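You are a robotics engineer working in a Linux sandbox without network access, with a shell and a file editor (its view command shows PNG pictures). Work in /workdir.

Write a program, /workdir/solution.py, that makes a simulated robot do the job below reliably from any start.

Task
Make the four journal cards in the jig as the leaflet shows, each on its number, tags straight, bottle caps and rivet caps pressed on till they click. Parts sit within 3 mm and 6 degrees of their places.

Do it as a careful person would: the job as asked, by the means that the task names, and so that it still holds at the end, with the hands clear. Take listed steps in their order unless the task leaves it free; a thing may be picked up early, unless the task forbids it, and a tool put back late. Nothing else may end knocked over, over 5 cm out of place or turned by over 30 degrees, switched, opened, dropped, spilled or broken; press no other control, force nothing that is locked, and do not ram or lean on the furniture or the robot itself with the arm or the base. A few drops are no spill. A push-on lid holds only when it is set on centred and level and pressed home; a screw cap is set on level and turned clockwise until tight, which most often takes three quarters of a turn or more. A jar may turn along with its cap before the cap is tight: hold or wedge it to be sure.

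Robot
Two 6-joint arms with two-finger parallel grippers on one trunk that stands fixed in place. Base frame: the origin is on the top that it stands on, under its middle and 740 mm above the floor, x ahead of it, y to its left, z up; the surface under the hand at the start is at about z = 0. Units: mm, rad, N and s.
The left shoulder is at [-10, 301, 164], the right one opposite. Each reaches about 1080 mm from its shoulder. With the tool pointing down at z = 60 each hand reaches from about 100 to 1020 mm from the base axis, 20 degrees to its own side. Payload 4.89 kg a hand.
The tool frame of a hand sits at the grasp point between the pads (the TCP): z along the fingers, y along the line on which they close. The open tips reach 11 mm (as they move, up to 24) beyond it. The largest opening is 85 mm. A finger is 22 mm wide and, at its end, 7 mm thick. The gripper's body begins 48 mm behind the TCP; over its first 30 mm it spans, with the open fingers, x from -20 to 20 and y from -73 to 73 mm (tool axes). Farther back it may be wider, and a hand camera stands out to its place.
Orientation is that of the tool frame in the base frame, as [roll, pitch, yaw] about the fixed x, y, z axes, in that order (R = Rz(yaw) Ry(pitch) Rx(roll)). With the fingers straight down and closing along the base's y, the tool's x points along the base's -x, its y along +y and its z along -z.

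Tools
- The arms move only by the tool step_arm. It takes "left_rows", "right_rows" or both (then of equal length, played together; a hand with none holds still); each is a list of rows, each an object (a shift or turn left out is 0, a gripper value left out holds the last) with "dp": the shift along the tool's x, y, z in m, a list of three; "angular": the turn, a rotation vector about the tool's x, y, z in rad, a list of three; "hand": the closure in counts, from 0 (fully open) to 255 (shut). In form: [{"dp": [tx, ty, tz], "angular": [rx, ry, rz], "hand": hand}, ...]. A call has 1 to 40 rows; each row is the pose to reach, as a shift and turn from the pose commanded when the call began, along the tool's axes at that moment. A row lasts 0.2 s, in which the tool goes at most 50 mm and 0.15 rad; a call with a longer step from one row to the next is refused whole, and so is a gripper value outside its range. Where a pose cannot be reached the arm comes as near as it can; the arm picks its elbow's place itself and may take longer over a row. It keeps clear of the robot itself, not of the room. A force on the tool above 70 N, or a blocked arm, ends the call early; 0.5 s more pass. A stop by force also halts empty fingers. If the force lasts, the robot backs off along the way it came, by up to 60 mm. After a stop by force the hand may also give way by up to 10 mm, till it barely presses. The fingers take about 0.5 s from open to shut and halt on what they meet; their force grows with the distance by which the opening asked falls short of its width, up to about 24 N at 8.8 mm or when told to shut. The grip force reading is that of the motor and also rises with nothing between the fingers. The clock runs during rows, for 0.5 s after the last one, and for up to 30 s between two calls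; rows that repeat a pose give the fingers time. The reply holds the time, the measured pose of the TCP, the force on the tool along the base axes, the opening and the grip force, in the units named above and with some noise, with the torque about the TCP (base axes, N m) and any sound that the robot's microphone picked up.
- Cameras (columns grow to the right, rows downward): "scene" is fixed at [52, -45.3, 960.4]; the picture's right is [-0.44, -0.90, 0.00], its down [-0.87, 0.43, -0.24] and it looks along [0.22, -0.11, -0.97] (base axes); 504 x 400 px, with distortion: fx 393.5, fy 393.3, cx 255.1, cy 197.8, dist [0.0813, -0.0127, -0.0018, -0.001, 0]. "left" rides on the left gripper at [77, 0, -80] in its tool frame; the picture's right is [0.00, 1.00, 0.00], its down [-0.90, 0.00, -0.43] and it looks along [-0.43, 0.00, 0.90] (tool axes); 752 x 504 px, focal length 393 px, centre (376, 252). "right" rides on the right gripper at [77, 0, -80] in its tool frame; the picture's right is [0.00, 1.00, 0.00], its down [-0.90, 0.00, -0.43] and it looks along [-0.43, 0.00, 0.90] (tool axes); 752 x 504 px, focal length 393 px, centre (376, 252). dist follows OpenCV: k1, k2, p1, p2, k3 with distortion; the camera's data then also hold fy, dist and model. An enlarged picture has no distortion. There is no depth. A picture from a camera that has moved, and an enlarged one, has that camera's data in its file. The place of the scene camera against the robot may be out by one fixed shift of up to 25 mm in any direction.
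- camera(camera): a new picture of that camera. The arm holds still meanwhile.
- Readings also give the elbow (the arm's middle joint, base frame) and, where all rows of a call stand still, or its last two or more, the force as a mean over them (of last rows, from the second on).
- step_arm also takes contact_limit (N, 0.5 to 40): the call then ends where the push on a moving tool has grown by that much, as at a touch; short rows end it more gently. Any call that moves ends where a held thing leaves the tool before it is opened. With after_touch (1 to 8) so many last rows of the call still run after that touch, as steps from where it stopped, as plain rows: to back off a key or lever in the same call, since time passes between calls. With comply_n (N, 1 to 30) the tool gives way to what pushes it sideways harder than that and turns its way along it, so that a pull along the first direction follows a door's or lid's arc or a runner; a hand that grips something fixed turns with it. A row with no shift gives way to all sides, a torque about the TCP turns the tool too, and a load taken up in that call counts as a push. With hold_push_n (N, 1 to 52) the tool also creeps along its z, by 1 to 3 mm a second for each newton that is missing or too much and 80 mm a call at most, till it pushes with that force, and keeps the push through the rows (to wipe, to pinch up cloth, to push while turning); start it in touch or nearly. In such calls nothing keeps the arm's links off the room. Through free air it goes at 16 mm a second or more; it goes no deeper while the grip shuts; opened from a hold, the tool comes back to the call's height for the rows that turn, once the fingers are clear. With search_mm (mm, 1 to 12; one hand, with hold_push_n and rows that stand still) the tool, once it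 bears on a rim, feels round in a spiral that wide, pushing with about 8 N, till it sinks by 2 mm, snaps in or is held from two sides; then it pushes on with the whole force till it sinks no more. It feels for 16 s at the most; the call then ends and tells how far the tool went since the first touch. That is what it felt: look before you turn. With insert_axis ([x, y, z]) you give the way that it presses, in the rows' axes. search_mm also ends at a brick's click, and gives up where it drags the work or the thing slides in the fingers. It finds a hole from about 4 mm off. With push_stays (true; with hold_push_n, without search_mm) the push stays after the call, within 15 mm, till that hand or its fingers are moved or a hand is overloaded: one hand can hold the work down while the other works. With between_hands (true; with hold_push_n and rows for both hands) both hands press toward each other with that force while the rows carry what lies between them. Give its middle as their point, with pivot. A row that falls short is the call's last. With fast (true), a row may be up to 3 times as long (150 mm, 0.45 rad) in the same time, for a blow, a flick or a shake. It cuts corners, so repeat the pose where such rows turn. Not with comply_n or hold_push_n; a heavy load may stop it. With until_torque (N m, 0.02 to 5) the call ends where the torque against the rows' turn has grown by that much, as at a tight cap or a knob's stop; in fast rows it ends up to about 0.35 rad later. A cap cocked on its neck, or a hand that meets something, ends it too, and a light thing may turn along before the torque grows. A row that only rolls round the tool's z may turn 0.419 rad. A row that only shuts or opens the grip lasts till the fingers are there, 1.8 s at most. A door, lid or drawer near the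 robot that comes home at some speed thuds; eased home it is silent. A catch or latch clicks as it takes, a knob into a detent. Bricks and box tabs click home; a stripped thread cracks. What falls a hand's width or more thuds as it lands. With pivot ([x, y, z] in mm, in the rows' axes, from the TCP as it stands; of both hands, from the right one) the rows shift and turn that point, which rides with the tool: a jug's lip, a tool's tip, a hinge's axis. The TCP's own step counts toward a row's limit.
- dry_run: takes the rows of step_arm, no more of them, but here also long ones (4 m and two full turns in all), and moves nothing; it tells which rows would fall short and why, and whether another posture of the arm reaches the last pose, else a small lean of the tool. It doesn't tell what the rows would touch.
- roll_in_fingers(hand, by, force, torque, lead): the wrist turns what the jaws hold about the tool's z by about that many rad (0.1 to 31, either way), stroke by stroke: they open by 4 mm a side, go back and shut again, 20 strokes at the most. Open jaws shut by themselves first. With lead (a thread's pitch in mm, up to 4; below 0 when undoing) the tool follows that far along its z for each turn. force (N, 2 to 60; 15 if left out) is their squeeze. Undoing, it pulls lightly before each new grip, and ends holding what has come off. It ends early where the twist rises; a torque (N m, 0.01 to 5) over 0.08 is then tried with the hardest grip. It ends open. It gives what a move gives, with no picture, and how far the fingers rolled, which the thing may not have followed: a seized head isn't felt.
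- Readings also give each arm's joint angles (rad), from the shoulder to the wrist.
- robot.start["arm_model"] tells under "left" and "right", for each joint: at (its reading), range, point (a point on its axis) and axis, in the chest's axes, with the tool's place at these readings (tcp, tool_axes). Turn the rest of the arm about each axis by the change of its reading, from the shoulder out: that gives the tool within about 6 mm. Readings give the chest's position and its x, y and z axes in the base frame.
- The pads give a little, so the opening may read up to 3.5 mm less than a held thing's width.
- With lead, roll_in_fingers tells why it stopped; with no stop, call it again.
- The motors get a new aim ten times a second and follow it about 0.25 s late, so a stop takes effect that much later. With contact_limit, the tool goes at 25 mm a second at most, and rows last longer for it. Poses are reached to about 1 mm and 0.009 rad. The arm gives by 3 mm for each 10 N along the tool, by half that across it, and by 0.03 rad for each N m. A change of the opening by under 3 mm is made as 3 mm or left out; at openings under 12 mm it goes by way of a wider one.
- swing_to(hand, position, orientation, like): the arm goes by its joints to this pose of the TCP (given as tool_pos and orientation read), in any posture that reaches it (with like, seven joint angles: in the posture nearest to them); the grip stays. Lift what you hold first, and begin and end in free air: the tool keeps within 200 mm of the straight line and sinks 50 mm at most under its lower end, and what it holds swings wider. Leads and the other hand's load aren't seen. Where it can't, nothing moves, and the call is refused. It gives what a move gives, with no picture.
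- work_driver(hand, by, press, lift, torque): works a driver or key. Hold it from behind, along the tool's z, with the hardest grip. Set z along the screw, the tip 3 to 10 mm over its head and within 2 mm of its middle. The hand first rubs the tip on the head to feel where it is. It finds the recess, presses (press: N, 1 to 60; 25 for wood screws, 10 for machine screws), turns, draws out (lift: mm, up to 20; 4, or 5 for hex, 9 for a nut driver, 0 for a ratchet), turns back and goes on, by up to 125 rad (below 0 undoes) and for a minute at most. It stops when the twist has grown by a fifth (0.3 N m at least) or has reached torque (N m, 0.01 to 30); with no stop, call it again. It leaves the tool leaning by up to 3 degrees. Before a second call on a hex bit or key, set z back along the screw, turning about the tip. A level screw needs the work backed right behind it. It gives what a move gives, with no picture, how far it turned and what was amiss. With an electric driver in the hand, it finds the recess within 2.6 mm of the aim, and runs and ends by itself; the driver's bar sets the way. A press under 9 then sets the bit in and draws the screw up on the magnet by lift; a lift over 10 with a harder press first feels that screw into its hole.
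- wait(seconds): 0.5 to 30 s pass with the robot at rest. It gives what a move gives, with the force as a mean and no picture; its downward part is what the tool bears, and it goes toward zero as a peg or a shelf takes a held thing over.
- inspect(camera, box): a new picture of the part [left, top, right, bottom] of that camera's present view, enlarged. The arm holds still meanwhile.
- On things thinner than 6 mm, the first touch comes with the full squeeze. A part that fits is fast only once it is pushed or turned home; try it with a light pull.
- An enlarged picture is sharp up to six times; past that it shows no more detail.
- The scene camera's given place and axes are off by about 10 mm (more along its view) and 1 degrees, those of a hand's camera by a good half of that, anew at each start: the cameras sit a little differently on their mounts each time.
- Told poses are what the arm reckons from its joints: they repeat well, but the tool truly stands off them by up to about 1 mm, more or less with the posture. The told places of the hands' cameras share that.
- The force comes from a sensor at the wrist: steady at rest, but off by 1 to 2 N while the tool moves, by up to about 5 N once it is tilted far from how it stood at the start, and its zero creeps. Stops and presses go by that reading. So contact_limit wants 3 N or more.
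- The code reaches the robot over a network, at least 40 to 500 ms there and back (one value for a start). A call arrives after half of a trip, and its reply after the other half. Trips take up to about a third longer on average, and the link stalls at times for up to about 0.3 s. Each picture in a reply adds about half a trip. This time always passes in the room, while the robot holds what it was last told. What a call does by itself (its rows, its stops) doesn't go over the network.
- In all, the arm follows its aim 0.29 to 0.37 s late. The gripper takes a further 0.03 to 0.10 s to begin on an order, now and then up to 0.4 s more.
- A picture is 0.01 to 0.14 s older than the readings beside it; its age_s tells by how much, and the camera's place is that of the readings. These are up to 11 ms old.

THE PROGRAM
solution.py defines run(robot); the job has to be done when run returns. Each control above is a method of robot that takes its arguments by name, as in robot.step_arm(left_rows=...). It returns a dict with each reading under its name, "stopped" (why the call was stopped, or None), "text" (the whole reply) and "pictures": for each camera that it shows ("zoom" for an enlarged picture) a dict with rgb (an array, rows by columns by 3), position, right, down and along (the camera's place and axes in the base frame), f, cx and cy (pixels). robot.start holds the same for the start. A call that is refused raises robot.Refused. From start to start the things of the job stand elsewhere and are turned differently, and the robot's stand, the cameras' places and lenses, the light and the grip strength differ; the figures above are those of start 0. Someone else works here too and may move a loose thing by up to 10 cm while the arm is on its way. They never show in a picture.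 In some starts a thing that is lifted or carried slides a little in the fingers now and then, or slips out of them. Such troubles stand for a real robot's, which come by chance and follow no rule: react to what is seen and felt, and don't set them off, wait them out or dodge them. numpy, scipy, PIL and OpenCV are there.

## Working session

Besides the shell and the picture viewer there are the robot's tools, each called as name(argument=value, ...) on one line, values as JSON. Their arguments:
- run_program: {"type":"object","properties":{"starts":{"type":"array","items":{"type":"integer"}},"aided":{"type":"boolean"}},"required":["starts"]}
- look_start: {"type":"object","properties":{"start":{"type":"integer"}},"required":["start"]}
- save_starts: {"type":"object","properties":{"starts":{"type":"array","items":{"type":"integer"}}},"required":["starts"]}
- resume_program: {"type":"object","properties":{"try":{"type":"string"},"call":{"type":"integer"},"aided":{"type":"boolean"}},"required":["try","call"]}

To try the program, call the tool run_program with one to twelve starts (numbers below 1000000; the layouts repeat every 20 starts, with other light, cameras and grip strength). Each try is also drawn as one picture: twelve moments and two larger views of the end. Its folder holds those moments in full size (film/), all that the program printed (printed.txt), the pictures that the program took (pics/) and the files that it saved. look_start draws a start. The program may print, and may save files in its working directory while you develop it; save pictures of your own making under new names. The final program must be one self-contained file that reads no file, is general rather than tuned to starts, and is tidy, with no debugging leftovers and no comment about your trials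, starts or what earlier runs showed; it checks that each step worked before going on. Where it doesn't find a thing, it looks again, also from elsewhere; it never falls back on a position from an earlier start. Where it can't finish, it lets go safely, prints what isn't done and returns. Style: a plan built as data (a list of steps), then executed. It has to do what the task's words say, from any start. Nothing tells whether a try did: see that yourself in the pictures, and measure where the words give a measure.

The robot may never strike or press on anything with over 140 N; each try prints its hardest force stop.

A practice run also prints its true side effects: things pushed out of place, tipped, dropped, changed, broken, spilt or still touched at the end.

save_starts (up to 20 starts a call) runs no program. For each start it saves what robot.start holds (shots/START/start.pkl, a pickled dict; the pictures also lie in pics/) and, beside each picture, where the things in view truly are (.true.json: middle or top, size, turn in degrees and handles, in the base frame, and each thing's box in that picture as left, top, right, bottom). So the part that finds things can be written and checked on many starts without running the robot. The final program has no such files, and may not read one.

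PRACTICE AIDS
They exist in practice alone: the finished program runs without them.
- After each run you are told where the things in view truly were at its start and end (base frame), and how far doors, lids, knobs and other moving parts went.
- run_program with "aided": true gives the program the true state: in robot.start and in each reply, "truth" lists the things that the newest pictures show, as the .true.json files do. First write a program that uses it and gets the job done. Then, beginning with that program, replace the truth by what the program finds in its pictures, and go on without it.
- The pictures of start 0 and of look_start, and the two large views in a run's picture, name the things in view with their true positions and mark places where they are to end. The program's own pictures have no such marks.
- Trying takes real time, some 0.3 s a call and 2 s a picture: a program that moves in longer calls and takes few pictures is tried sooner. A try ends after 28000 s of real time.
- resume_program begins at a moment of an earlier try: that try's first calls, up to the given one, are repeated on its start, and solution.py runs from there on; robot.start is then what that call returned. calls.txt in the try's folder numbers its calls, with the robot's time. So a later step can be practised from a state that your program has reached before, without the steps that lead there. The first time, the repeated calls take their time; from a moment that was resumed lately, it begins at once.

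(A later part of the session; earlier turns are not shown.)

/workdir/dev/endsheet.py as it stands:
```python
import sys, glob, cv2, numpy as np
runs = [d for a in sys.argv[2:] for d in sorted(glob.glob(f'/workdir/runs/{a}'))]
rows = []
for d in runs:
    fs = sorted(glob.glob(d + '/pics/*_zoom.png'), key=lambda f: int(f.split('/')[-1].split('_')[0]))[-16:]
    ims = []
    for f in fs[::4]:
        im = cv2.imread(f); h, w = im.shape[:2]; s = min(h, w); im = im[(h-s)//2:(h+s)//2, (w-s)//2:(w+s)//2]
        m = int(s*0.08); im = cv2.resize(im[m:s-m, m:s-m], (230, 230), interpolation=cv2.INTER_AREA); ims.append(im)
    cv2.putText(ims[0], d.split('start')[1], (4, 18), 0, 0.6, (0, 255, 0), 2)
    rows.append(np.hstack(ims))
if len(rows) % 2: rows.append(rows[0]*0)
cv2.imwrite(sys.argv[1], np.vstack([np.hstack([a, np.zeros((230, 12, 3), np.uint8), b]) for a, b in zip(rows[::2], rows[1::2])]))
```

```bash
cd /workdir && sed -n 1,420p solution.py
```

```text
"""Assemble four journal cards in their jig with a two-armed robot.

Lengths are in mm, angles in rad, forces in N; places are in the base frame.
"""
import itertools
from contextlib import suppress
from dataclasses import dataclass, field, replace

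import cv2
import numpy as np
from scipy import ndimage, optimize
from scipy.sparse.csgraph import dijkstra
from scipy.spatial.distance import cdist
from scipy.spatial.transform import Rotation

UP = np.array([0.0, 0.0, 1.0])
DEG = np.pi / 180


class Trouble(Exception):
    """A step did not go as planned."""


class Dropped(Trouble):
    """A carried part has left the fingers."""


class Missing(Trouble):
    """A part is nowhere to be seen."""


SETBACKS = Trouble, ValueError, cv2.error       # the last two come of fits that have too little to go on


# ---------------------------------------------------------------- geometry

def rot(vector):
    return Rotation.from_rotvec(vector).as_matrix()


def rotvec(matrix):
    return Rotation.from_matrix(matrix).as_rotvec()


def turn(yaw):
    c, s = np.cos(yaw), np.sin(yaw)
    return np.array([[c, -s, 0.0], [s, c, 0.0], [0.0, 0.0, 1.0]])


def wrap(angle, period=2 * np.pi):
    return (angle + period / 2) % period - period / 2


def at_height(point, z):
    return np.array([point[0], point[1], z], float)


def spun(angle):
    return Pose.flat(0, 0, 0, angle)


def pointing(yaw, lean=0.0):
    """Tool axes for fingers down, the camera behind the heading yaw, leaning ahead."""
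    return turn(yaw) @ rot([0, -lean, 0]) @ np.diag([-1.0, 1.0, -1.0])


@dataclass
class Pose:
    p: np.ndarray
    R: np.ndarray = field(default_factory=lambda: np.eye(3))

    @staticmethod
    def flat(x, y, z, yaw=0.0):
        return Pose(np.array([x, y, z], float), turn(yaw))

    @property
    def yaw(self):
        return np.arctan2(self.R[1, 0], self.R[0, 0])

    @property
    def tilt(self):
        return np.arccos(np.clip(self.R[2, 2], -1, 1))

    def __matmul__(self, other):
        if isinstance(other, Pose):
            return Pose(self.p + self.R @ other.p, self.R @ other.R)
        return np.asarray(other, float) @ self.R.T + self.p

    def inverse(self):
        return Pose(-self.R.T @ self.p, self.R.T)

    def shifted(self, by):
        return Pose(self.p + by, self.R)

    def toward(self, other, share):
        return Pose(self.p + share * (other.p - self.p),
                    self.R @ rot(share * rotvec(self.R.T @ other.R)))

    def spun_toward(self, other, period):
        """This pose spun about its own z, by whole periods or freely if there is none, to be like another."""
        twist = other.R.T @ self.R
        spin = np.arctan2(twist[0, 1] - twist[1, 0], twist[0, 0] + twist[1, 1])
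        return self @ spun(spin - wrap(spin, period) if period else spin)

    def apart(self, other):
        """Distance and angle to another pose."""
        return np.linalg.norm(other.p - self.p), np.linalg.norm(rotvec(self.R.T @ other.R))


# ---------------------------------------------------------------- the kit

def ring(radius, z, x=0.0, count=48):
    """Edge points (place, direction) anticlockwise round a level circle."""
    angles = np.arange(count) * 2 * np.pi / count
    c, s = np.cos(angles), np.sin(angles)
    return np.stack([x + radius * c, radius * s, z + 0 * c, -s, c, 0 * c], axis=1)


def loop(corners, z, step):
    """Edge points along a level polygon whose corners run anticlockwise."""
    points = []
    corners = np.array(corners, float)
    for one, two in zip(corners, np.roll(corners, -1, axis=0)):
        length = np.linalg.norm(two - one)
        count = max(1, round(length / step))
        along = (two - one) / length
        points += [[*(one + (k + 0.5) / count * (two - one)), z, *along, 0] for k in range(count)]
    return np.array(points)


def petals(z):
    """Edge points round a daisy's twelve petals."""
    t = np.linspace(-80, 80, 11) * DEG
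    place = np.stack([14.2 + 4.8 * np.cos(t), 3.33 * np.sin(t), z + 0 * t], axis=1)
    along = np.stack([-4.8 * np.sin(t), 3.33 * np.cos(t), 0 * t], axis=1)
    along /= np.linalg.norm(along, axis=1, keepdims=True)
    return np.vstack([np.hstack([place @ turn(a).T, along @ turn(a).T]) for a in np.arange(12) * 30 * DEG])


@dataclass(eq=False)
class Kind:
    """The shape of a sort of thing; its frame sits in the middle of its foot."""
    name: str
    size: tuple
    marks: np.ndarray       # edges on its top
    rims: np.ndarray        # stacked outlines, of which the outermost one shows
    period: float           # the turn after which its edges look the same; 0 if round
    round: bool = False
    tilts: tuple = (0.0,)   # at which it can rest on a level surface
    back: 'Kind' = None     # how it looks upside down, if it can also rest that way

    @property
    def faces(self):
        return [self, self.back] if self.back else [self]

    @property
    def restings(self):
        return self.tilts + (np.pi,) * bool(self.back)

    @property
    def radius(self):
        return self.size[0] / 2 if self.round else np.hypot(*self.size[:2]) / 2

    @property
    def height(self):
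        return self.size[2]

    def stance(self, tilt):
        """Its pose when it is tilted by this angle and rests with its middle over the origin."""
        axes = rot([0, tilt, 0])
        return Pose(-np.array([axes[0, 2] * self.height / 2, 0, (self.rims[..., :3] @ axes[2]).min()]), axes)


def slab(name, size, step=2.0, corners=None, marks=(), period=np.pi):
    x, y, z = size[0] / 2, size[1] / 2, size[2]
    corners = corners or [(x, y), (-x, y), (-x, -y), (x, -y)]
    top = loop(corners, z, step)
    return Kind(name, size, np.vstack([top, *marks]), np.array([top, loop(corners, 0, step)]), period)


def lathed(name, size, profile, marks, tilts=(0.0,)):
    rims = np.array([ring(r, z) for r, z in profile])
    return Kind(name, size, marks, rims, 0, True, tilts)


TAG_HOLE = -12.0
PLATE = slab('jig', (236, 180, 12), 4)
POCKET = slab('pocket', (70, 40, 8))
REST = slab('card rest', (208, 268, 9), 4)
BOARD = slab('daisy board', (171, 270, 9), 4)
CARD = slab('card', (88, 56, 3))
TAG = slab('tag', (38, 18, 3), 1, [(19, 9), (-15, 9), (-19, 5), (-19, -5), (-15, -9), (19, -9)],
           [ring(5, 3, TAG_HOLE, 24), ring(3, 3, TAG_HOLE, 16)], 2 * np.pi)
DAISY = Kind('daisy', (38, 38, 3), np.vstack([petals(3), ring(3, 3, count=16)]),
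             np.array([petals(3), petals(0)]), 30 * DEG, True)
CAP_PROFILE = [(14.6, 0), (14.5, 2.5), (13.6, 5.8), (12.7, 7.3), (10.5, 7.9)]
CAP = lathed('bottle cap', (29, 29, 8), CAP_PROFILE, ring(7.1, 8.4))
CAP.back = lathed(CAP.name, CAP.size, [(r, 8 - z) for r, z in CAP_PROFILE],
                  np.vstack([ring(14.4, 8), ring(3.5, 8, count=20)]))
TAG.back = replace(TAG)
RIVET = lathed('rivet cap', (13, 13, 10), [(6.5, 0), (6.5, 7), (5.5, 9), (3, 10)],
               np.empty((0, 6)), (0.0, np.pi / 2, np.pi / 2 + np.arctan(0.5), np.pi))

STANDS = {REST: {CARD: list(itertools.product((-56, 56), (-92.5, -6.5))),
                 TAG: list(itertools.product((-45, 45), (61.5, 111.5)))},
          BOARD: {DAISY: [(-58, y) for y in (-102, -34, 34, 102)],
                  CAP: [(8, y) for y in (-102, -34, 34, 102)]}}
POCKET_PLACES = [(-55, 46), (55, 46), (-55, -46), (55, -46)]
POCKETS = Kind('pockets', (180, 132, 8), np.vstack([POCKET.marks + [x, y, 0, 0, 0, 0] for x, y in POCKET_PLACES]),
               np.hstack([POCKET.rims + [x, y, 0, 0, 0, 0] for x, y in POCKET_PLACES]), np.pi)
DAISY_POST, TAG_POST = (-20.0, 0.0), (11.0, -15.0)
POST_SIZE = (5, 5, 8)
GUIDE_HEIGHT = 13.0
LEAFLET_WIDTH, LEAFLET_LENGTH, LEAFLET_SLOPE = 420.0, 297.0, 57 * DEG

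POCKET_DIGIT, CARD_DIGIT = ((0, 0), (7.25, 11.35)), ((27, 11.7), (5.45, 8.7))
DIGITS = {
    3: '+#####+. #+..###. #....##+ ....+##+ ....###. ..####.. '
       '...+###. .....### .....### #....### #...+##+ ######+.',
    5: '+######. +######. +#...... ++...... +#...... +######. '
       '.....### .....### .....### #....### #...+##+ ######+.',
    8: '.+####+. +##..##+ ###..### ###..### +##..##+ .+####+. '
       '+##..##. ###..### ##+..+## ##+..### ###..### .#####+.',
    9: '.+####.. +##..##. ###..### ###..### ###..### ###..### '
       '.####### .....### .....### ++...##+ ++..+##. +####+..'}
DAISY_COLOURS = {'white': (1.0, 1.0, 1.0), 'yellow': (1.0, 0.85, 0.15),
                 'orange': (1.0, 0.47, 0.12), 'pink': (1.0, 0.48, 0.65)}


@dataclass(eq=False)
class Thing:
    kind: Kind
    pose: Pose
    label: object = None    # a card's or pocket's number, a daisy's colour
    rough: bool = False     # whether its height and tilt are mere guesses
    put_off: int = 0        # how often it could not be got at

    def __str__(self):
        return self.kind.name if self.label is None else f'{self.kind.name} {self.label}'

    @property
    def top(self):
        return self.pose @ [0, 0, self.kind.height]

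    @property
    def middle(self):
        return self.pose @ [0, 0, self.kind.height / 2]


# ---------------------------------------------------------------- the arm's shape

UPPER_ARM, FOREARM, WRIST_REACH, TOOL_LENGTH = 425.0, 392.0, 100.0, 242.0
SHOULDER_SIDE, FOREARM_SIDE, WRIST_SIDE = 138.0, 7.0, 134.0
FOLDED = 2.8
OPEN = 85.0
PAD_WIDTH, PAD_THICKNESS = 22.0, 7.0
CAMERA_MOUNT = Pose(np.array([77.0, 0.0, -80.0]),
                    rot([0, -25.5 * DEG, 0]) @ turn(np.pi / 2))


def tip_reach(gap):
    """How far the fingertips stand beyond the TCP at an opening."""
    return np.sqrt(57.15 ** 2 - (gap / 2 - 5.5) ** 2) - 32.85


def hand_balls(gap):
    """Balls (x, y, z, radius) in the tool frame over the hand's body, and over its fingers."""
    tip, half = tip_reach(gap), gap / 2
    body = [(0, 0, z, 41) for z in (-135, -115)]
    body += [(80, y, z, 22) for y in (-8, 8) for z in (-95, -108)]
    body += [(-41, y, z, 16) for y in (-9, 9) for z in (-88, -110)]
    fingers = []
    for side in (-1, 1):
        knuckle, elbow = np.array([55 + gap / 12, tip - 80 - gap / 8]), np.array([half + 26, tip - 44])
        body += [(0, side * 22, z, 23) for z in (-72, -90)]
        for x in (-1, 1):
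            body += [(6 * x, side * y, z, 9) for y, z in np.linspace(knuckle, elbow, 4)]
            body += [(13 * x, side * y, z, 7) for y, z in np.linspace((13, -70), (half + 8, tip - 37), 5)[1:]]
        for x in (-1, 0, 1):
            fingers += [(7.5 * x, side * (half + 3.5), tip - 3.5, 3.5)]
            fingers += [(11 * x, side * (half + out), tip, 0) for out in (0, PAD_THICKNESS)]
            fingers += [(5 * x, side * (half + 6), tip - back, 6.5) for back in (12, 22, 32)]
    return np.array(body, float), np.array(fingers, float)


class Linkage:
    """Kinematics of one arm; the left one is the mirror image of the right one."""

    def __init__(self, model, chest):
        self.base = np.array(chest, float) + model['point'][0]
        self.mirror = np.array([1.0, model['axis'][0][2], 1.0]).round()
        self.limits = np.delete(np.array(model['range'], float), 2, axis=0)

    def joints(self, pose):
        """Joint angles for a tool pose; NaN if it is out of reach."""
        x, z = pose.R[:, 0] * self.mirror, pose.R[:, 2] * self.mirror
        wrist = (pose.p - self.base) * self.mirror - TOOL_LENGTH * z
        radius = np.hypot(wrist[0], wrist[1])
        if radius < WRIST_SIDE + 5:
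            return np.full(6, np.nan)
        pan = np.arctan2(wrist[1], wrist[0]) - np.arcsin(WRIST_SIDE / radius)
        c, s = np.cos(pan), np.sin(pan)
        frame = np.array([[c, s, 0], [-s, c, 0], [0, 0, 1]])
        x, z, wrist = frame @ x, frame @ z, frame @ wrist
        slope = np.arctan2(-z[0], -z[2])
        a = np.array([np.cos(slope), 0, -np.sin(slope)])
        out, up = wrist[0] - WRIST_REACH * a[0], wrist[2] - WRIST_REACH * a[2]
        bend = (out ** 2 + up ** 2 - UPPER_ARM ** 2 - FOREARM ** 2) / (2 * UPPER_ARM * FOREARM)
        if abs(bend) > 1:
            return np.full(6, np.nan)
        elbow = np.arccos(bend)
        lift = np.arctan2(out, up) - np.arctan2(FOREARM * np.sin(elbow), UPPER_ARM + FOREARM * bend)
        b = np.array([z[1] * a[2], z[2] * a[0] - z[0] * a[2], -z[1] * a[0]])
        return np.array([pan, lift, elbow, lift + elbow - slope, np.arccos(z[1]),
                         np.arctan2(-x @ b, -x @ a)])

    def slack(self, q):
        """Least distance of the joints from their limits and from a stretched or folded elbow."""
        q = np.atleast_2d(q)
        ends = np.minimum(q - self.limits[:, 0], self.limits[:, 1] - q).min(axis=1)
        return np.min([ends, (q[:, 2] - 0.2) / 2, FOLDED - q[:, 2]], axis=0)

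    def frames(self, q):
        """Shoulder axis, elbow, wrist joints, wrist axis, TCP and tool axes for rows of angles."""
        q = np.atleast_2d(q)[:, :, None]
        zero = 0 * q[:, 0]
        u = np.hstack([np.cos(q[:, 0]), np.sin(q[:, 0]), zero])
        v = np.hstack([-np.sin(q[:, 0]), np.cos(q[:, 0]), zero])
        bent, slope = q[:, 1] + q[:, 2], q[:, 1] + q[:, 2] - q[:, 3]
        elbow = UPPER_ARM * (np.sin(q[:, 1]) * u + np.cos(q[:, 1]) * UP) + FOREARM_SIDE * v
        first = elbow + FOREARM * (np.sin(bent) * u + np.cos(bent) * UP)
        a = np.cos(slope) * u - np.sin(slope) * UP
        second = first + (WRIST_SIDE - FOREARM_SIDE) * v
        z = np.cos(q[:, 4]) * v + np.sin(q[:, 4]) * np.cross(v, a)
        x = -np.cos(q[:, 5]) * a - np.sin(q[:, 5]) * np.cross(z, a)
        tcp = second + WRIST_REACH * a + TOOL_LENGTH * z
        v, a, x, z = (w * self.mirror for w in (v, a, x, z))
        elbow, first, second, tcp = (w * self.mirror + self.base for w in (elbow, first, second, tcp))
        return v, elbow, first, second, a, tcp, np.stack([x, np.cross(z, x), z], axis=-1)

    def poses(self, q):
        return [Pose(p, R) for p, R in zip(*self.frames(q)[-2:])]

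    def balls(self, q, gap):
        """Centres (a row for each posture) and radii of balls over the parts of the arm."""
        v, elbow, first, second, a, tcp, axes = self.frames(q)
        z, base = axes[:, :, 2], self.base + 0 * v
        shoulder, knee = base + SHOULDER_SIDE * v, elbow + (SHOULDER_SIDE - FOREARM_SIDE) * v

        def rods(*spans):
            centres = [one + t * (two - one) for one, two, _, n in spans for t in np.linspace(0, 1, n)]
            return np.stack(centres, axis=1), np.array([r for _, _, r, n in spans for _ in range(n)])

        body, fingers = ((tcp[:, None] + np.einsum('nij,mj->nmi', axes, b[:, :3]), b[:, 3]) for b in hand_balls(gap))
        root = shoulder + 0.25 * (knee - shoulder)
        return {'column': rods((base - 150 * UP, base, 58, 1), (base - 95 * UP, base - 25 * UP, 77, 3),
                               (base, shoulder, 64, 3), (shoulder, root, 58, 3)),
                'arm': rods((root, knee, 56, 7), (knee, elbow + 15 * v, 58, 3), (elbow, first, 41, 9)),
                'wrist': rods((first - 20 * v, second, 42, 5),
                              (second - 12 * a, second + (WRIST_REACH + 10) * a, 42, 5),
                              (tcp - (TOOL_LENGTH + 20) * z, tcp - 160 * z, 42, 4)),
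                'body': body, 'fingers': fingers}


# ---------------------------------------------------------------- obstacles

@dataclass(eq=False)
class Solid:
    """A box or upright cylinder; its pose sits in the middle of its foot."""
    pose: Pose
    size: tuple
    round: bool = False


def block(low, high):
    low, high = np.array(low, float), np.array(high, float)
    return Solid(Pose(at_height((low + high) / 2, low[2])), high - low)


def solids_of(thing):
    """The solids that a thing is made of."""
    pose, kind = thing.pose, thing.kind
    solids = [Solid(pose, kind.size, kind.round)]
    if kind is CARD:
        solids += [Solid(pose @ Pose.flat(*post, CARD.height), POST_SIZE, True) for post in (DAISY_POST, TAG_POST)]
    if kind is POCKET:
        for sx, sy in itertools.product((-1, 1), repeat=2):
            solids += [Solid(pose @ Pose.flat(sx * 40.4, sy * 30.3, 0), (15.8, 3.6, GUIDE_HEIGHT)),
                       Solid(pose @ Pose.flat(sx * 46.4, sy * 24.3, 0), (3.8, 15.6, GUIDE_HEIGHT))]
    return solids


def beyond(one, two):
    """The signed distance from a square corner, given those from its two faces."""
    return np.sqrt(np.maximum(one, 0) ** 2 + np.maximum(two, 0) ** 2) + np.minimum(np.maximum(one, two), 0)


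class Obstacles:
    """Distances to a set of solids and balls."""

    def __init__(self, solids, balls=None):
        axes, half = np.array([s.pose.R for s in solids]), np.array([s.size for s in solids], float) / 2
        middles = np.array([s.pose @ [0, 0, s.size[2] / 2] for s in solids])
        self.axes = axes.transpose(2, 0, 1).astype(np.float32)
        self.origin = np.einsum('sj,sjk->ks', middles, axes)[..., None].astype(np.float32)
        self.bend = (half[:, :1] * [[s.round] for s in solids]).astype(np.float32)
        self.half = half.T[..., None].astype(np.float32)
        self.balls = balls

    def distance(self, points):
        x, y, z = np.abs(self.axes @ points.T.astype(np.float32) - self.origin) - self.half
        solid = beyond(beyond(x + self.bend, y + self.bend) - self.bend, z).min(axis=0)
        return np.minimum(solid, (cdist(points, self.balls[0]) - self.balls[1]).min(axis=1)) if self.balls else solid


# ---------------------------------------------------------------- pictures

class Shot:
    """A picture of a hand camera, with what stood in front of that camera."""
```

run_program(starts=[260,261,262,263,264,265,266,267,268,269,270,271])

```text
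start 260: the program ran to its end; ended at 933 s after 556 calls; force stops 0; side effects: none; picture: runs/044_start260/film.png
truly, at the start (base frame, mm): number eight card middle [284.0, 146.0, 23.0], turned -83.0 degrees; yellow daisy middle [316.0, -337.0, 19.0], turned -90.0 degrees; wish tag middle [353.0, 143.0, 19.0], turned -83.0 degrees; number five card middle [198.0, 136.0, 23.0], turned -83.0 degrees; white daisy middle [452.0, -337.0, 19.0], turned -90.0 degrees; wish tag middle [363.0, 54.0, 19.0], turned -83.0 degrees; number three card middle [297.0, 35.0, 23.0], turned -83.0 degrees; orange daisy middle [248.0, -337.0, 19.0], turned -90.0 degrees; wish tag middle [402.0, 149.0, 19.0], turned -83.0 degrees; number nine card middle [211.0, 25.0, 23.0], turned -83.0 degrees; pink daisy middle [384.0, -337.0, 19.0], turned -90.0 degrees; wish tag middle [413.0, 60.0, 19.0], turned -83.0 degrees; navy bottle cap middle [248.0, -403.0, 19.0], turned -90.0 degrees; brass rivet cap middle [285.0, -440.0, 14.0], turned -152.0 degrees; navy bottle cap middle [316.0, -403.0, 19.0], turned -90.0 degrees; brass rivet cap middle [290.0, -507.0, 5.0], turned -166.0 degrees
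truly, at the end (base frame, mm): number eight card middle [381.0, -104.0, 26.0], turned -90.0 degrees; yellow daisy middle [381.0, -84.0, 25.0], turned -90.0 degrees; wish tag middle [275.0, -127.0, 25.0], turned -90.0 degrees; number five card middle [382.0, -215.0, 26.0], turned -90.0 degrees; white daisy middle [382.0, -194.0, 25.0], turned -91.0 degrees; wish tag middle [367.0, -127.0, 25.0], turned -90.0 degrees; number three card middle [289.0, -104.0, 26.0], turned -90.0 degrees; orange daisy middle [290.0, -84.0, 25.0], turned -92.0 degrees; wish tag middle [274.0, -238.0, 25.0], turned -89.0 degrees; number nine card middle [290.0, -214.0, 26.0], turned -90.0 degrees; pink daisy middle [289.0, -194.0, 25.0], turned -90.0 degrees; wish tag middle [367.0, -238.0, 25.0], turned -90.0 degrees; navy bottle cap middle [289.0, -84.0, 30.0], turned -90.0 degrees; brass rivet cap middle [274.0, -115.0, 31.0], turned 118.0 degrees; navy bottle cap middle [382.0, -195.0, 30.0], turned -90.0 degrees; brass rivet cap middle [275.0, -225.0, 31.0], turned 103.0 degrees
All four cards are made.

start 261: the program ran to its end; ended at 1210 s after 626 calls; force stops 0; side effects: none; picture: runs/044_start261/film.png
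truly, at the start (base frame, mm): number eight card middle [340.0, 145.0, 23.0], turned -85.0 degrees; yellow daisy middle [248.0, -324.0, 19.0], turned -95.0 degrees; wish tag middle [408.0, 140.0, 19.0], turned -85.0 degrees; number five card middle [254.0, 137.0, 23.0], turned -85.0 degrees; white daisy middle [383.0, -335.0, 19.0], turned -95.0 degrees; wish tag middle [416.0, 50.0, 19.0], turned -85.0 degrees; number three card middle [350.0, 33.0, 23.0], turned -85.0 degrees; orange daisy middle [180.0, -318.0, 19.0], turned -95.0 degrees; wish tag middle [458.0, 145.0, 19.0], turned -85.0 degrees; number nine card middle [264.0, 25.0, 23.0], turned -85.0 degrees; pink daisy middle [316.0, -329.0, 19.0], turned -95.0 degrees; wish tag middle [466.0, 55.0, 19.0], turned -85.0 degrees; navy bottle cap middle [175.0, -384.0, 19.0], turned -95.0 degrees; brass rivet cap middle [528.0, -420.0, 5.0], turned 73.0 degrees; navy bottle cap middle [242.0, -389.0, 19.0], turned -95.0 degrees; brass rivet cap middle [119.0, -160.0, 5.0], turned 22.0 degrees
truly, at the end (base frame, mm): number eight card middle [381.0, -105.0, 26.0], turned -90.0 degrees; yellow daisy middle [381.0, -85.0, 25.0], turned -90.0 degrees; wish tag middle [273.0, -128.0, 25.0], turned -91.0 degrees; number five card middle [381.0, -214.0, 26.0], turned -90.0 degrees; white daisy middle [381.0, -194.0, 25.0], turned -90.0 degrees; wish tag middle [367.0, -127.0, 25.0], turned -88.0 degrees; number three card middle [289.0, -104.0, 26.0], turned -90.0 degrees; orange daisy middle [289.0, -84.0, 25.0], turned -89.0 degrees; wish tag middle [275.0, -238.0, 25.0], turned -89.0 degrees; number nine card middle [290.0, -214.0, 26.0], turned -90.0 degrees; pink daisy middle [290.0, -194.0, 25.0],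 turned -90.0 degrees; wish tag middle [366.0, -238.0, 25.0], turned -90.0 degrees; navy bottle cap middle [290.0, -194.0, 30.0], turned -90.0 degrees; brass rivet cap middle [275.0, -225.0, 31.0], turned -16.0 degrees; navy bottle cap middle [289.0, -84.0, 30.0], turned -90.0 degrees; brass rivet cap middle [274.0, -115.0, 31.0], turned -62.0 degrees
Mishap: rivet cap on card 3 (the rivet cap does not go down into its place).
All four cards are made.

start 262: the program ran to its end; ended at 1391 s after 688 calls; force stops 1, the hardest at 70 N; side effects: none; picture: runs/044_start262/film.png
truly, at the start (base frame, mm): number eight card middle [356.0, 151.0, 23.0], turned -91.0 degrees; yellow daisy middle [316.0, -337.0, 19.0], turned -90.0 degrees; wish tag middle [424.0, 139.0, 19.0], turned -91.0 degrees; number five card middle [270.0, 152.0, 23.0], turned -91.0 degrees; white daisy middle [452.0, -337.0, 19.0], turned -90.0 degrees; wish tag middle [423.0, 49.0, 19.0], turned -91.0 degrees; number three card middle [355.0, 39.0, 23.0], turned -91.0 degrees; orange daisy middle [248.0, -337.0, 19.0], turned -90.0 degrees; wish tag middle [474.0, 139.0, 19.0], turned -91.0 degrees; number nine card middle [269.0, 40.0, 23.0], turned -91.0 degrees; pink daisy middle [384.0, -337.0, 19.0], turned -90.0 degrees; wish tag middle [473.0, 49.0, 19.0], turned -91.0 degrees; navy bottle cap middle [248.0, -403.0, 19.0], turned -90.0 degrees; brass rivet cap middle [163.0, -344.0, 5.0], turned -44.0 degrees; navy bottle cap middle [316.0, -403.0, 19.0], turned -90.0 degrees; brass rivet cap middle [472.0, -248.0, 5.0], turned 79.0 degrees
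truly, at the end (base frame, mm): number eight card middle [381.0, -104.0, 26.0], turned -90.0 degrees; yellow daisy middle [382.0, -84.0, 25.0], turned -89.0 degrees; wish tag middle [275.0, -128.0, 25.0], turned -89.0 degrees; number five card middle [382.0, -214.0, 26.0], turned -90.0 degrees; white daisy middle [381.0, -194.0, 25.0], turned -90.0 degrees; wish tag middle [366.0, -126.0, 25.0], turned -90.0 degrees; number three card middle [289.0, -104.0, 26.0], turned -90.0 degrees; orange daisy middle [289.0, -84.0, 25.0], turned -90.0 degrees; wish tag middle [275.0, -237.0, 25.0], turned -89.0 degrees; number nine card middle [290.0, -214.0, 26.0], turned -90.0 degrees; pink daisy middle [290.0, -194.0, 25.0], turned -90.0 degrees; wish tag middle [366.0, -237.0, 25.0], turned -90.0 degrees; navy bottle cap middle [289.0, -84.0, 30.0], turned -90.0 degrees; brass rivet cap middle [367.0, -225.0, 31.0], turned -135.0 degrees; navy bottle cap middle [382.0, -194.0, 30.0], turned -91.0 degrees; brass rivet cap middle [366.0, -115.0, 31.0], turned -8.0 degrees
Mishap: rivet cap on card 3 (the fingers did not close squarely on the rivet cap).
Mishap: rivet cap on card 3 (the rivet cap is not where it was).
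Mishap: rivet cap on card 3 (the fingers did not close squarely on the rivet cap).
Mishap: rivet cap on card 9 (the fingers did not close squarely on the rivet cap).
All four cards are made.

start 263: the program ran to its end; ended at 1101 s after 630 calls; force stops 0; side effects: none; picture: runs/044_start263/film.png
truly, at the start (base frame, mm): number eight card middle [279.0, 137.0, 23.0], turned -87.0 degrees; yellow daisy middle [316.0, -337.0, 19.0], turned -90.0 degrees; wish tag middle [347.0, 129.0, 19.0], turned -87.0 degrees; number five card middle [193.0, 133.0, 23.0], turned -87.0 degrees; white daisy middle [452.0, -337.0, 19.0], turned -90.0 degrees; wish tag middle [351.0, 39.0, 19.0], turned -87.0 degrees; number three card middle [284.0, 25.0, 23.0], turned -87.0 degrees; orange daisy middle [248.0, -337.0, 19.0], turned -90.0 degrees; wish tag middle [397.0, 131.0, 19.0], turned -87.0 degrees; number nine card middle [198.0, 21.0, 23.0], turned -87.0 degrees; pink daisy middle [384.0, -337.0, 19.0], turned -90.0 degrees; wish tag middle [401.0, 41.0, 19.0], turned -87.0 degrees; navy bottle cap middle [248.0, -403.0, 19.0], turned -90.0 degrees; brass rivet cap middle [493.0, -183.0, 5.0], turned 70.0 degrees; navy bottle cap middle [316.0, -403.0, 19.0], turned -90.0 degrees; brass rivet cap middle [490.0, -282.0, 5.0], turned -145.0 degrees
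truly, at the end (base frame, mm): number eight card middle [381.0, -104.0, 26.0], turned -90.0 degrees; yellow daisy middle [382.0, -85.0, 25.0], turned -90.0 degrees; wish tag middle [275.0, -128.0, 25.0], turned -90.0 degrees; number five card middle [381.0, -215.0, 26.0], turned -90.0 degrees; white daisy middle [381.0, -194.0, 25.0], turned -90.0 degrees; wish tag middle [366.0, -128.0, 25.0], turned -90.0 degrees; number three card middle [289.0, -104.0, 26.0], turned -90.0 degrees; orange daisy middle [289.0, -84.0, 25.0], turned -88.0 degrees; wish tag middle [273.0, -237.0, 25.0], turned -91.0 degrees; number nine card middle [289.0, -214.0, 26.0], turned -90.0 degrees; pink daisy middle [289.0, -194.0, 25.0], turned -90.0 degrees; wish tag middle [366.0, -237.0, 25.0], turned -91.0 degrees; navy bottle cap middle [289.0, -84.0, 30.0], turned -89.0 degrees; brass rivet cap middle [366.0, -115.0, 31.0], turned -17.0 degrees; navy bottle cap middle [381.0, -195.0, 30.0], turned -91.0 degrees; brass rivet cap middle [366.0, -225.0, 31.0], turned 140.0 degrees
Mishap: rivet cap on card 5 (the fingers did not close squarely on the rivet cap).
Mishap: rivet cap on card 5 (the rivet cap is not where it was).
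All four cards are made.

start 264: the program ran to its end; ended at 1436 s after 710 calls; force stops 0; side effects: none; picture: runs/044_start264/film.png
truly, at the start (base frame, mm): number eight card middle [289.0, 141.0, 23.0], turned -85.0 degrees; yellow daisy middle [281.0, -353.0, 19.0], turned -94.0 degrees; wish tag middle [358.0, 136.0, 19.0], turned -85.0 degrees; number five card middle [204.0, 134.0, 23.0], turned -85.0 degrees; white daisy middle [416.0, -362.0, 19.0], turned -94.0 degrees; wish tag middle [366.0, 46.0, 19.0], turned -85.0 degrees; number three card middle [299.0, 30.0, 23.0], turned -85.0 degrees; orange daisy middle [213.0, -348.0, 19.0], turned -94.0 degrees; wish tag middle [408.0, 140.0, 19.0], turned -85.0 degrees; number nine card middle [214.0, 22.0, 23.0], turned -85.0 degrees; pink daisy middle [348.0, -357.0, 19.0], turned -94.0 degrees; wish tag middle [416.0, 51.0, 19.0], turned -85.0 degrees; navy bottle cap middle [208.0, -414.0, 19.0], turned -94.0 degrees; brass rivet cap middle [528.0, -446.0, 5.0], turned 47.0 degrees; navy bottle cap middle [276.0, -419.0, 19.0], turned -94.0 degrees; brass rivet cap middle [457.0, -121.0, 5.0], turned -88.0 degrees
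truly, at the end (base frame, mm): number eight card middle [382.0, -105.0, 26.0], turned -90.0 degrees; yellow daisy middle [381.0, -85.0, 25.0], turned -90.0 degrees; wish tag middle [274.0, -128.0, 25.0], turned -90.0 degrees; number five card middle [382.0, -214.0, 26.0], turned -90.0 degrees; white daisy middle [382.0, -194.0, 25.0], turned -91.0 degrees; wish tag middle [366.0, -127.0, 25.0], turned -91.0 degrees; number three card middle [290.0, -104.0, 26.0], turned -90.0 degrees; orange daisy middle [290.0, -84.0, 25.0], turned -61.0 degrees; wish tag middle [275.0, -238.0, 25.0], turned -88.0 degrees; number nine card middle [290.0, -215.0, 26.0], turned -90.0 degrees; pink daisy middle [290.0, -195.0, 25.0], turned -90.0 degrees; wish tag middle [366.0, -237.0, 25.0], turned -93.0 degrees; navy bottle cap middle [290.0, -195.0, 30.0], turned -88.0 degrees; brass rivet cap middle [275.0, -226.0, 31.0], turned -32.0 degrees; navy bottle cap middle [290.0, -84.0, 30.0], turned -90.0 degrees; brass rivet cap middle [367.0, -116.0, 31.0], turned -177.0 degrees
Mishap: card 8 (the card 8 is not in the fingers).
Mishap: tag on card 8 (the fingers met something on their way to the tag).
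Mishap: rivet cap on card 3 (the rivet cap is not in the fingers).
All four cards are made.

start 265: the program ran to its end; ended at 1168 s after 619 calls; force stops 0; side effects: none; picture: runs/044_start265/film.png
truly, at the start (base frame, mm): number eight card middle [312.0, -45.0, 23.0], turned -96.0 degrees; yellow daisy middle [325.0, -563.0, 19.0], turned -85.0 degrees; wish tag middle [378.0, -63.0, 19.0], turned -96.0 degrees; number five card middle [226.0, -37.0, 23.0], turned -96.0 degrees; white daisy middle [460.0, -551.0, 19.0], turned -85.0 degrees; wish tag middle [369.0, -153.0, 19.0], turned -96.0 degrees; number three card middle [301.0, -157.0, 23.0], turned -96.0 degrees; orange daisy middle [257.0, -569.0, 19.0], turned -85.0 degrees; wish tag middle [428.0, -68.0, 19.0], turned -96.0 degrees; number nine card middle [215.0, -148.0, 23.0], turned -96.0 degrees; pink daisy middle [392.0, -557.0, 19.0], turned -85.0 degrees; wish tag middle [419.0, -158.0, 19.0], turned -96.0 degrees; navy bottle cap middle [263.0, -635.0, 19.0], turned -85.0 degrees; brass rivet cap middle [420.0, -671.0, 14.0], turned -95.0 degrees; navy bottle cap middle [330.0, -629.0, 19.0], turned -85.0 degrees; brass rivet cap middle [147.0, -638.0, 5.0], turned -38.0 degrees
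truly, at the end (base frame, mm): number eight card middle [382.0, -304.0, 26.0], turned -90.0 degrees; yellow daisy middle [382.0, -284.0, 25.0], turned -90.0 degrees; wish tag middle [274.0, -328.0, 25.0], turned -90.0 degrees; number five card middle [382.0, -415.0, 26.0], turned -90.0 degrees; white daisy middle [382.0, -395.0, 25.0], turned -91.0 degrees; wish tag middle [367.0, -327.0, 25.0], turned -91.0 degrees; number three card middle [290.0, -305.0, 26.0], turned -90.0 degrees; orange daisy middle [289.0, -284.0, 25.0], turned -90.0 degrees; wish tag middle [275.0, -438.0, 25.0], turned -90.0 degrees; number nine card middle [290.0, -415.0, 26.0], turned -90.0 degrees; pink daisy middle [290.0, -395.0, 25.0], turned -90.0 degrees; wish tag middle [366.0, -437.0, 25.0], turned -90.0 degrees; navy bottle cap middle [290.0, -395.0, 30.0], turned -90.0 degrees; brass rivet cap middle [367.0, -426.0, 31.0], turned 180.0 degrees; navy bottle cap middle [290.0, -285.0, 30.0], turned -91.0 degrees; brass rivet cap middle [275.0, -316.0, 31.0], turned 70.0 degrees
Mishap: bottle cap on card 5 (the bottle cap is not in the fingers).
Mishap: rivet cap on card 9 (the fingers did not close squarely on the rivet cap).
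Mishap: rivet cap on card 9 (the rivet cap is not where it was).
Mishap: card 3 (the card 3 did not settle in its place).
All four cards are made.

start 266: the program ran to its end; ended at 1210 s after 613 calls; force stops 0; side effects: none; picture: runs/044_start266/film.png
truly, at the start (base frame, mm): number eight card middle [222.0, 143.0, 23.0], turned -90.0 degrees; yellow daisy middle [241.0, -340.0, 19.0], turned -86.0 degrees; wish tag middle [290.0, 133.0, 19.0], turned -90.0 degrees; number five card middle [136.0, 143.0, 23.0], turned -90.0 degrees; white daisy middle [377.0, -330.0, 19.0], turned -86.0 degrees; wish tag middle [290.0, 43.0, 19.0], turned -90.0 degrees; number three card middle [223.0, 31.0, 23.0], turned -90.0 degrees; orange daisy middle [173.0, -345.0, 19.0], turned -86.0 degrees; wish tag middle [340.0, 133.0, 19.0], turned -90.0 degrees; number nine card middle [137.0, 31.0, 23.0], turned -90.0 degrees; pink daisy middle [309.0, -335.0, 19.0], turned -86.0 degrees; wish tag middle [340.0, 43.0, 19.0], turned -90.0 degrees; navy bottle cap middle [178.0, -411.0, 19.0], turned -86.0 degrees; brass rivet cap middle [206.0, -250.0, 5.0], turned -172.0 degrees; navy bottle cap middle [246.0, -406.0, 19.0], turned -86.0 degrees; brass rivet cap middle [473.0, -190.0, 5.0], turned -113.0 degrees
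truly, at the end (base frame, mm): number eight card middle [382.0, -104.0, 26.0], turned -90.0 degrees; yellow daisy middle [382.0, -84.0, 25.0], turned -91.0 degrees; wish tag middle [274.0, -128.0, 25.0], turned -90.0 degrees; number five card middle [382.0, -215.0, 26.0], turned -90.0 degrees; white daisy middle [382.0, -195.0, 25.0], turned -90.0 degrees; wish tag middle [367.0, -237.0, 25.0], turned -88.0 degrees; number three card middle [290.0, -105.0, 26.0], turned -90.0 degrees; orange daisy middle [290.0, -85.0, 25.0], turned -91.0 degrees; wish tag middle [274.0, -238.0, 25.0], turned -90.0 degrees; number nine card middle [289.0, -215.0, 26.0], turned -90.0 degrees; pink daisy middle [289.0, -195.0, 25.0], turned -90.0 degrees; wish tag middle [366.0, -127.0, 25.0], turned -91.0 degrees; navy bottle cap middle [289.0, -195.0, 30.0], turned -90.0 degrees; brass rivet cap middle [367.0, -226.0, 31.0], turned 100.0 degrees; navy bottle cap middle [290.0, -85.0, 30.0], turned -88.0 degrees; brass rivet cap middle [367.0, -115.0, 31.0], turned 156.0 degrees
Mishap: bottle cap on card 9 (the bottle cap did not settle in its place).
All four cards are made.

start 267: the program ran to its end; ended at 1103 s after 607 calls; force stops 0; side effects: none; picture: runs/044_start267/film.png
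truly, at the start (base frame, mm): number eight card middle [347.0, 150.0, 23.0], turned -94.0 degrees; yellow daisy middle [325.0, -324.0, 19.0], turned -92.0 degrees; wish tag middle [415.0, 135.0, 19.0], turned -94.0 degrees; number five card middle [262.0, 156.0, 23.0], turned -94.0 degrees; white daisy middle [461.0, -329.0, 19.0], turned -92.0 degrees; wish tag middle [409.0, 45.0, 19.0], turned -94.0 degrees; number three card middle [340.0, 38.0, 23.0], turned -94.0 degrees; orange daisy middle [257.0, -322.0, 19.0], turned -92.0 degrees; wish tag middle [464.0, 131.0, 19.0], turned -94.0 degrees; number nine card middle [254.0, 44.0, 23.0], turned -94.0 degrees; pink daisy middle [393.0, -327.0, 19.0], turned -92.0 degrees; wish tag middle [458.0, 41.0, 19.0], turned -94.0 degrees; navy bottle cap middle [255.0, -388.0, 19.0], turned -92.0 degrees; brass rivet cap middle [163.0, -195.0, 5.0], turned -20.0 degrees; navy bottle cap middle [323.0, -390.0, 19.0], turned -92.0 degrees; brass rivet cap middle [445.0, -525.0, 5.0], turned 75.0 degrees
truly, at the end (base frame, mm): number eight card middle [382.0, -105.0, 26.0], turned -90.0 degrees; yellow daisy middle [381.0, -85.0, 25.0], turned -90.0 degrees; wish tag middle [274.0, -128.0, 25.0], turned -91.0 degrees; number five card middle [382.0, -214.0, 26.0], turned -90.0 degrees; white daisy middle [382.0, -194.0, 25.0], turned -90.0 degrees; wish tag middle [367.0, -128.0, 25.0], turned -89.0 degrees; number three card middle [289.0, -105.0, 26.0], turned -90.0 degrees; orange daisy middle [289.0, -85.0, 25.0], turned -90.0 degrees; wish tag middle [274.0, -238.0, 25.0], turned -89.0 degrees; number nine card middle [289.0, -215.0, 26.0], turned -90.0 degrees; pink daisy middle [288.0, -195.0, 25.0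], turned -91.0 degrees; wish tag middle [366.0, -238.0, 25.0], turned -91.0 degrees; navy bottle cap middle [289.0, -85.0, 30.0], turned -90.0 degrees; brass rivet cap middle [367.0, -116.0, 31.0], turned 52.0 degrees; navy bottle cap middle [382.0, -194.0, 30.0], turned -91.0 degrees; brass rivet cap middle [274.0, -226.0, 31.0], turned -13.0 degrees
All four cards are made.

start 268: the program ran to its end; ended at 1031 s after 584 calls; force stops 0; side effects: none; picture: runs/044_start268/film.png
truly, at the start (base frame, mm): number eight card middle [314.0, -144.0, 23.0], turned -94.0 degrees; yellow daisy middle [235.0, -652.0, 19.0], turned -96.0 degrees; wish tag middle [381.0, -160.0, 19.0], turned -94.0 degrees; number five card middle [228.0, -138.0, 23.0], turned -94.0 degrees; white daisy middle [370.0, -667.0, 19.0], turned -96.0 degrees; wish tag middle [374.0, -250.0, 19.0], turned -94.0 degrees; number three card middle [306.0, -256.0, 23.0], turned -94.0 degrees; wish tag middle [431.0, -164.0, 19.0], turned -94.0 degrees; number nine card middle [220.0, -250.0, 23.0], turned -94.0 degrees; pink daisy middle [302.0, -660.0, 19.0], turned -96.0 degrees; wish tag middle [424.0, -254.0, 19.0], turned -94.0 degrees; navy bottle cap middle [227.0, -718.0, 19.0], turned -96.0 degrees; brass rivet cap middle [442.0, -665.0, 5.0], turned -108.0 degrees; navy bottle cap middle [295.0, -725.0, 19.0], turned -96.0 degrees; brass rivet cap middle [466.0, -490.0, 5.0], turned 154.0 degrees; navy bottle cap middle [363.0, -733.0, 19.0], turned -96.0 degrees
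truly, at the end (base frame, mm): number eight card middle [382.0, -405.0, 26.0], turned -90.0 degrees; yellow daisy middle [381.0, -385.0, 25.0], turned -90.0 degrees; wish tag middle [274.0, -427.0, 25.0], turned -90.0 degrees; number five card middle [382.0, -515.0, 26.0], turned -90.0 degrees; white daisy middle [382.0, -495.0, 25.0], turned -90.0 degrees; wish tag middle [367.0, -428.0, 25.0], turned -87.0 degrees; number three card middle [290.0, -404.0, 26.0], turned -90.0 degrees; orange daisy middle [290.0, -384.0, 25.0], turned -90.0 degrees; wish tag middle [274.0, -538.0, 25.0], turned -90.0 degrees; number nine card middle [289.0, -515.0, 26.0], turned -90.0 degrees; pink daisy middle [289.0, -495.0, 25.0], turned -89.0 degrees; wish tag middle [367.0, -538.0, 25.0], turned -90.0 degrees; navy bottle cap middle [289.0, -495.0, 30.0], turned -89.0 degrees; brass rivet cap middle [275.0, -415.0, 31.0], turned 11.0 degrees; navy bottle cap middle [290.0, -384.0, 30.0], turned -76.0 degrees; brass rivet cap middle [274.0, -526.0, 31.0], turned 161.0 degrees
All four cards are made.

start 269: the program ran to its end; ended at 1317 s after 608 calls; force stops 0; side effects: none; picture: runs/044_start269/film.png
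truly, at the start (base frame, mm): number eight card middle [365.0, -59.0, 23.0], turned -94.0 degrees; yellow daisy middle [335.0, -565.0, 19.0], turned -90.0 degrees; wish tag middle [432.0, -74.0, 19.0], turned -94.0 degrees; number five card middle [280.0, -52.0, 23.0], turned -94.0 degrees; white daisy middle [471.0, -564.0, 19.0], turned -90.0 degrees; wish tag middle [426.0, -164.0, 19.0], turned -94.0 degrees; number three card middle [357.0, -170.0, 23.0], turned -94.0 degrees; orange daisy middle [267.0, -566.0, 19.0], turned -90.0 degrees; wish tag middle [482.0, -78.0, 19.0], turned -94.0 degrees; number nine card middle [271.0, -164.0, 23.0], turned -94.0 degrees; pink daisy middle [403.0, -565.0, 19.0], turned -90.0 degrees; wish tag middle [476.0, -168.0, 19.0], turned -94.0 degrees; navy bottle cap middle [267.0, -632.0, 19.0], turned -90.0 degrees; brass rivet cap middle [567.0, -673.0, 5.0], turned -81.0 degrees; navy bottle cap middle [335.0, -631.0, 19.0], turned -90.0 degrees; brass rivet cap middle [308.0, -670.0, 14.0], turned 58.0 degrees
truly, at the end (base frame, mm): number eight card middle [382.0, -304.0, 26.0], turned -90.0 degrees; yellow daisy middle [382.0, -284.0, 25.0], turned -90.0 degrees; wish tag middle [275.0, -328.0, 25.0], turned -90.0 degrees; number five card middle [382.0, -414.0, 26.0], turned -90.0 degrees; white daisy middle [381.0, -394.0, 25.0], turned -91.0 degrees; wish tag middle [367.0, -327.0, 25.0], turned -88.0 degrees; number three card middle [290.0, -305.0, 26.0], turned -90.0 degrees; orange daisy middle [289.0, -285.0, 25.0], turned -90.0 degrees; wish tag middle [274.0, -438.0, 25.0], turned -90.0 degrees; number nine card middle [290.0, -415.0, 26.0], turned -90.0 degrees; pink daisy middle [290.0, -395.0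, 25.0], turned -90.0 degrees; wish tag middle [367.0, -437.0, 25.0], turned -89.0 degrees; navy bottle cap middle [290.0, -285.0, 30.0], turned -89.0 degrees; brass rivet cap middle [275.0, -426.0, 31.0], turned -171.0 degrees; navy bottle cap middle [382.0, -394.0, 30.0], turned -90.0 degrees; brass rivet cap middle [367.0, -425.0, 31.0], turned -33.0 degrees
Mishap: rivet cap on card 3 (the fingers did not close squarely on the rivet cap).
Mishap: rivet cap on card 3 (the rivet cap is not where it was).
All four cards are made.

start 270: the program ran to its end; ended at 1095 s after 575 calls; force stops 0; side effects: none; picture: runs/044_start270/film.png
truly, at the start (base frame, mm): number eight card middle [337.0, -139.0, 23.0], turned -91.0 degrees; yellow daisy middle [316.0, -637.0, 19.0], turned -90.0 degrees; wish tag middle [405.0, -152.0, 19.0], turned -91.0 degrees; number five card middle [251.0, -138.0, 23.0], turned -91.0 degrees; white daisy middle [452.0, -637.0, 19.0], turned -90.0 degrees; wish tag middle [403.0, -242.0, 19.0], turned -91.0 degrees; number three card middle [334.0, -251.0, 23.0], turned -91.0 degrees; orange daisy middle [248.0, -637.0, 19.0], turned -90.0 degrees; wish tag middle [455.0, -153.0, 19.0], turned -91.0 degrees; number nine card middle [249.0, -250.0, 23.0], turned -91.0 degrees; pink daisy middle [384.0, -637.0, 19.0], turned -90.0 degrees; wish tag middle [453.0, -243.0, 19.0], turned -91.0 degrees; navy bottle cap middle [248.0, -703.0, 19.0], turned -90.0 degrees; brass rivet cap middle [495.0, -532.0, 5.0], turned 148.0 degrees; navy bottle cap middle [316.0, -703.0, 19.0], turned -90.0 degrees; brass rivet cap middle [423.0, -769.0, 14.0], turned 41.0 degrees
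truly, at the end (base frame, mm): number eight card middle [382.0, -405.0, 26.0], turned -90.0 degrees; yellow daisy middle [382.0, -384.0, 25.0], turned -91.0 degrees; wish tag middle [274.0, -428.0, 25.0], turned -90.0 degrees; number five card middle [382.0, -515.0, 26.0], turned -90.0 degrees; white daisy middle [382.0, -495.0, 25.0], turned -90.0 degrees; wish tag middle [367.0, -428.0, 25.0], turned -88.0 degrees; number three card middle [289.0, -405.0, 26.0], turned -90.0 degrees; orange daisy middle [290.0, -385.0, 25.0], turned -90.0 degrees; wish tag middle [274.0, -537.0, 25.0], turned -91.0 degrees; number nine card middle [289.0, -514.0, 26.0], turned -90.0 degrees; pink daisy middle [290.0, -494.0, 25.0], turned -91.0 degrees; wish tag middle [367.0, -538.0, 25.0], turned -91.0 degrees; navy bottle cap middle [289.0, -385.0, 30.0], turned -90.0 degrees; brass rivet cap middle [367.0, -416.0, 31.0], turned 55.0 degrees; navy bottle cap middle [382.0, -495.0, 30.0], turned -90.0 degrees; brass rivet cap middle [367.0, -526.0, 31.0], turned -49.0 degrees
Mishap: rivet cap on card 9 (the right arm has no free way).
All four cards are made.

start 271: the program ran to its end; ended at 1126 s after 561 calls; force stops 0; side effects: none; picture: runs/044_start271/film.png
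truly, at the start (base frame, mm): number eight card middle [355.0, -151.0, 23.0], turned -88.0 degrees; yellow daisy middle [316.0, -637.0, 19.0], turned -90.0 degrees; wish tag middle [423.0, -160.0, 19.0], turned -88.0 degrees; number five card middle [269.0, -154.0, 23.0], turned -88.0 degrees; white daisy middle [452.0, -637.0, 19.0], turned -90.0 degrees; wish tag middle [426.0, -250.0, 19.0], turned -88.0 degrees; number three card middle [359.0, -263.0, 23.0], turned -88.0 degrees; orange daisy middle [248.0, -637.0, 19.0], turned -90.0 degrees; wish tag middle [473.0, -159.0, 19.0], turned -88.0 degrees; number nine card middle [273.0, -266.0, 23.0], turned -88.0 degrees; pink daisy middle [384.0, -637.0, 19.0], turned -90.0 degrees; wish tag middle [476.0, -249.0, 19.0], turned -88.0 degrees; navy bottle cap middle [248.0, -703.0, 19.0], turned -90.0 degrees; brass rivet cap middle [465.0, -583.0, 5.0], turned 103.0 degrees; navy bottle cap middle [316.0, -703.0, 19.0], turned -90.0 degrees; brass rivet cap middle [173.0, -717.0, 5.0], turned -175.0 degrees
truly, at the end (base frame, mm): number eight card middle [382.0, -404.0, 26.0], turned -90.0 degrees; yellow daisy middle [382.0, -385.0, 25.0], turned -90.0 degrees; wish tag middle [274.0, -428.0, 25.0], turned -90.0 degrees; number five card middle [382.0, -515.0, 26.0], turned -90.0 degrees; white daisy middle [382.0, -495.0, 25.0], turned -90.0 degrees; wish tag middle [367.0, -427.0, 25.0], turned -89.0 degrees; number three card middle [290.0, -405.0, 26.0], turned -90.0 degrees; orange daisy middle [290.0, -385.0, 25.0], turned -90.0 degrees; wish tag middle [274.0, -538.0, 25.0], turned -89.0 degrees; number nine card middle [289.0, -515.0, 26.0], turned -90.0 degrees; pink daisy middle [289.0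, -494.0, 25.0], turned -88.0 degrees; wish tag middle [367.0, -538.0, 25.0], turned -90.0 degrees; navy bottle cap middle [290.0, -385.0, 30.0], turned -90.0 degrees; brass rivet cap middle [367.0, -526.0, 31.0], turned 11.0 degrees; navy bottle cap middle [382.0, -495.0, 30.0], turned -97.0 degrees; brass rivet cap middle [274.0, -526.0, 31.0], turned 94.0 degrees
All four cards are made.
```

```bash
cd /workdir && cp solution.py solution_v44.py && rm -rf src_v44 && cp -r src src_v44 && python dev/endsheet.py tmp/a.png '044_*'; ls runs/044_start262; cat runs/044_start262/printed.txt; grep -n -i -E "stop|force" runs/044_start262/calls.txt | head -20; head -5 runs/044_start262/calls.txt
```

```text
calls.txt
film
film.png
pics
printed.txt
solution.py
Mishap: rivet cap on card 3 (the fingers did not close squarely on the rivet cap).
Mishap: rivet cap on card 3 (the rivet cap is not where it was).
Mishap: rivet cap on card 3 (the fingers did not close squarely on the rivet cap).
Mishap: rivet cap on card 9 (the fingers did not close squarely on the rivet cap).
All four cards are made.
1 1.2 s step_arm
2 3.8 s step_arm
3 5.1 s step_arm
4 9.1 s step_arm
5 10.6 s step_arm
```

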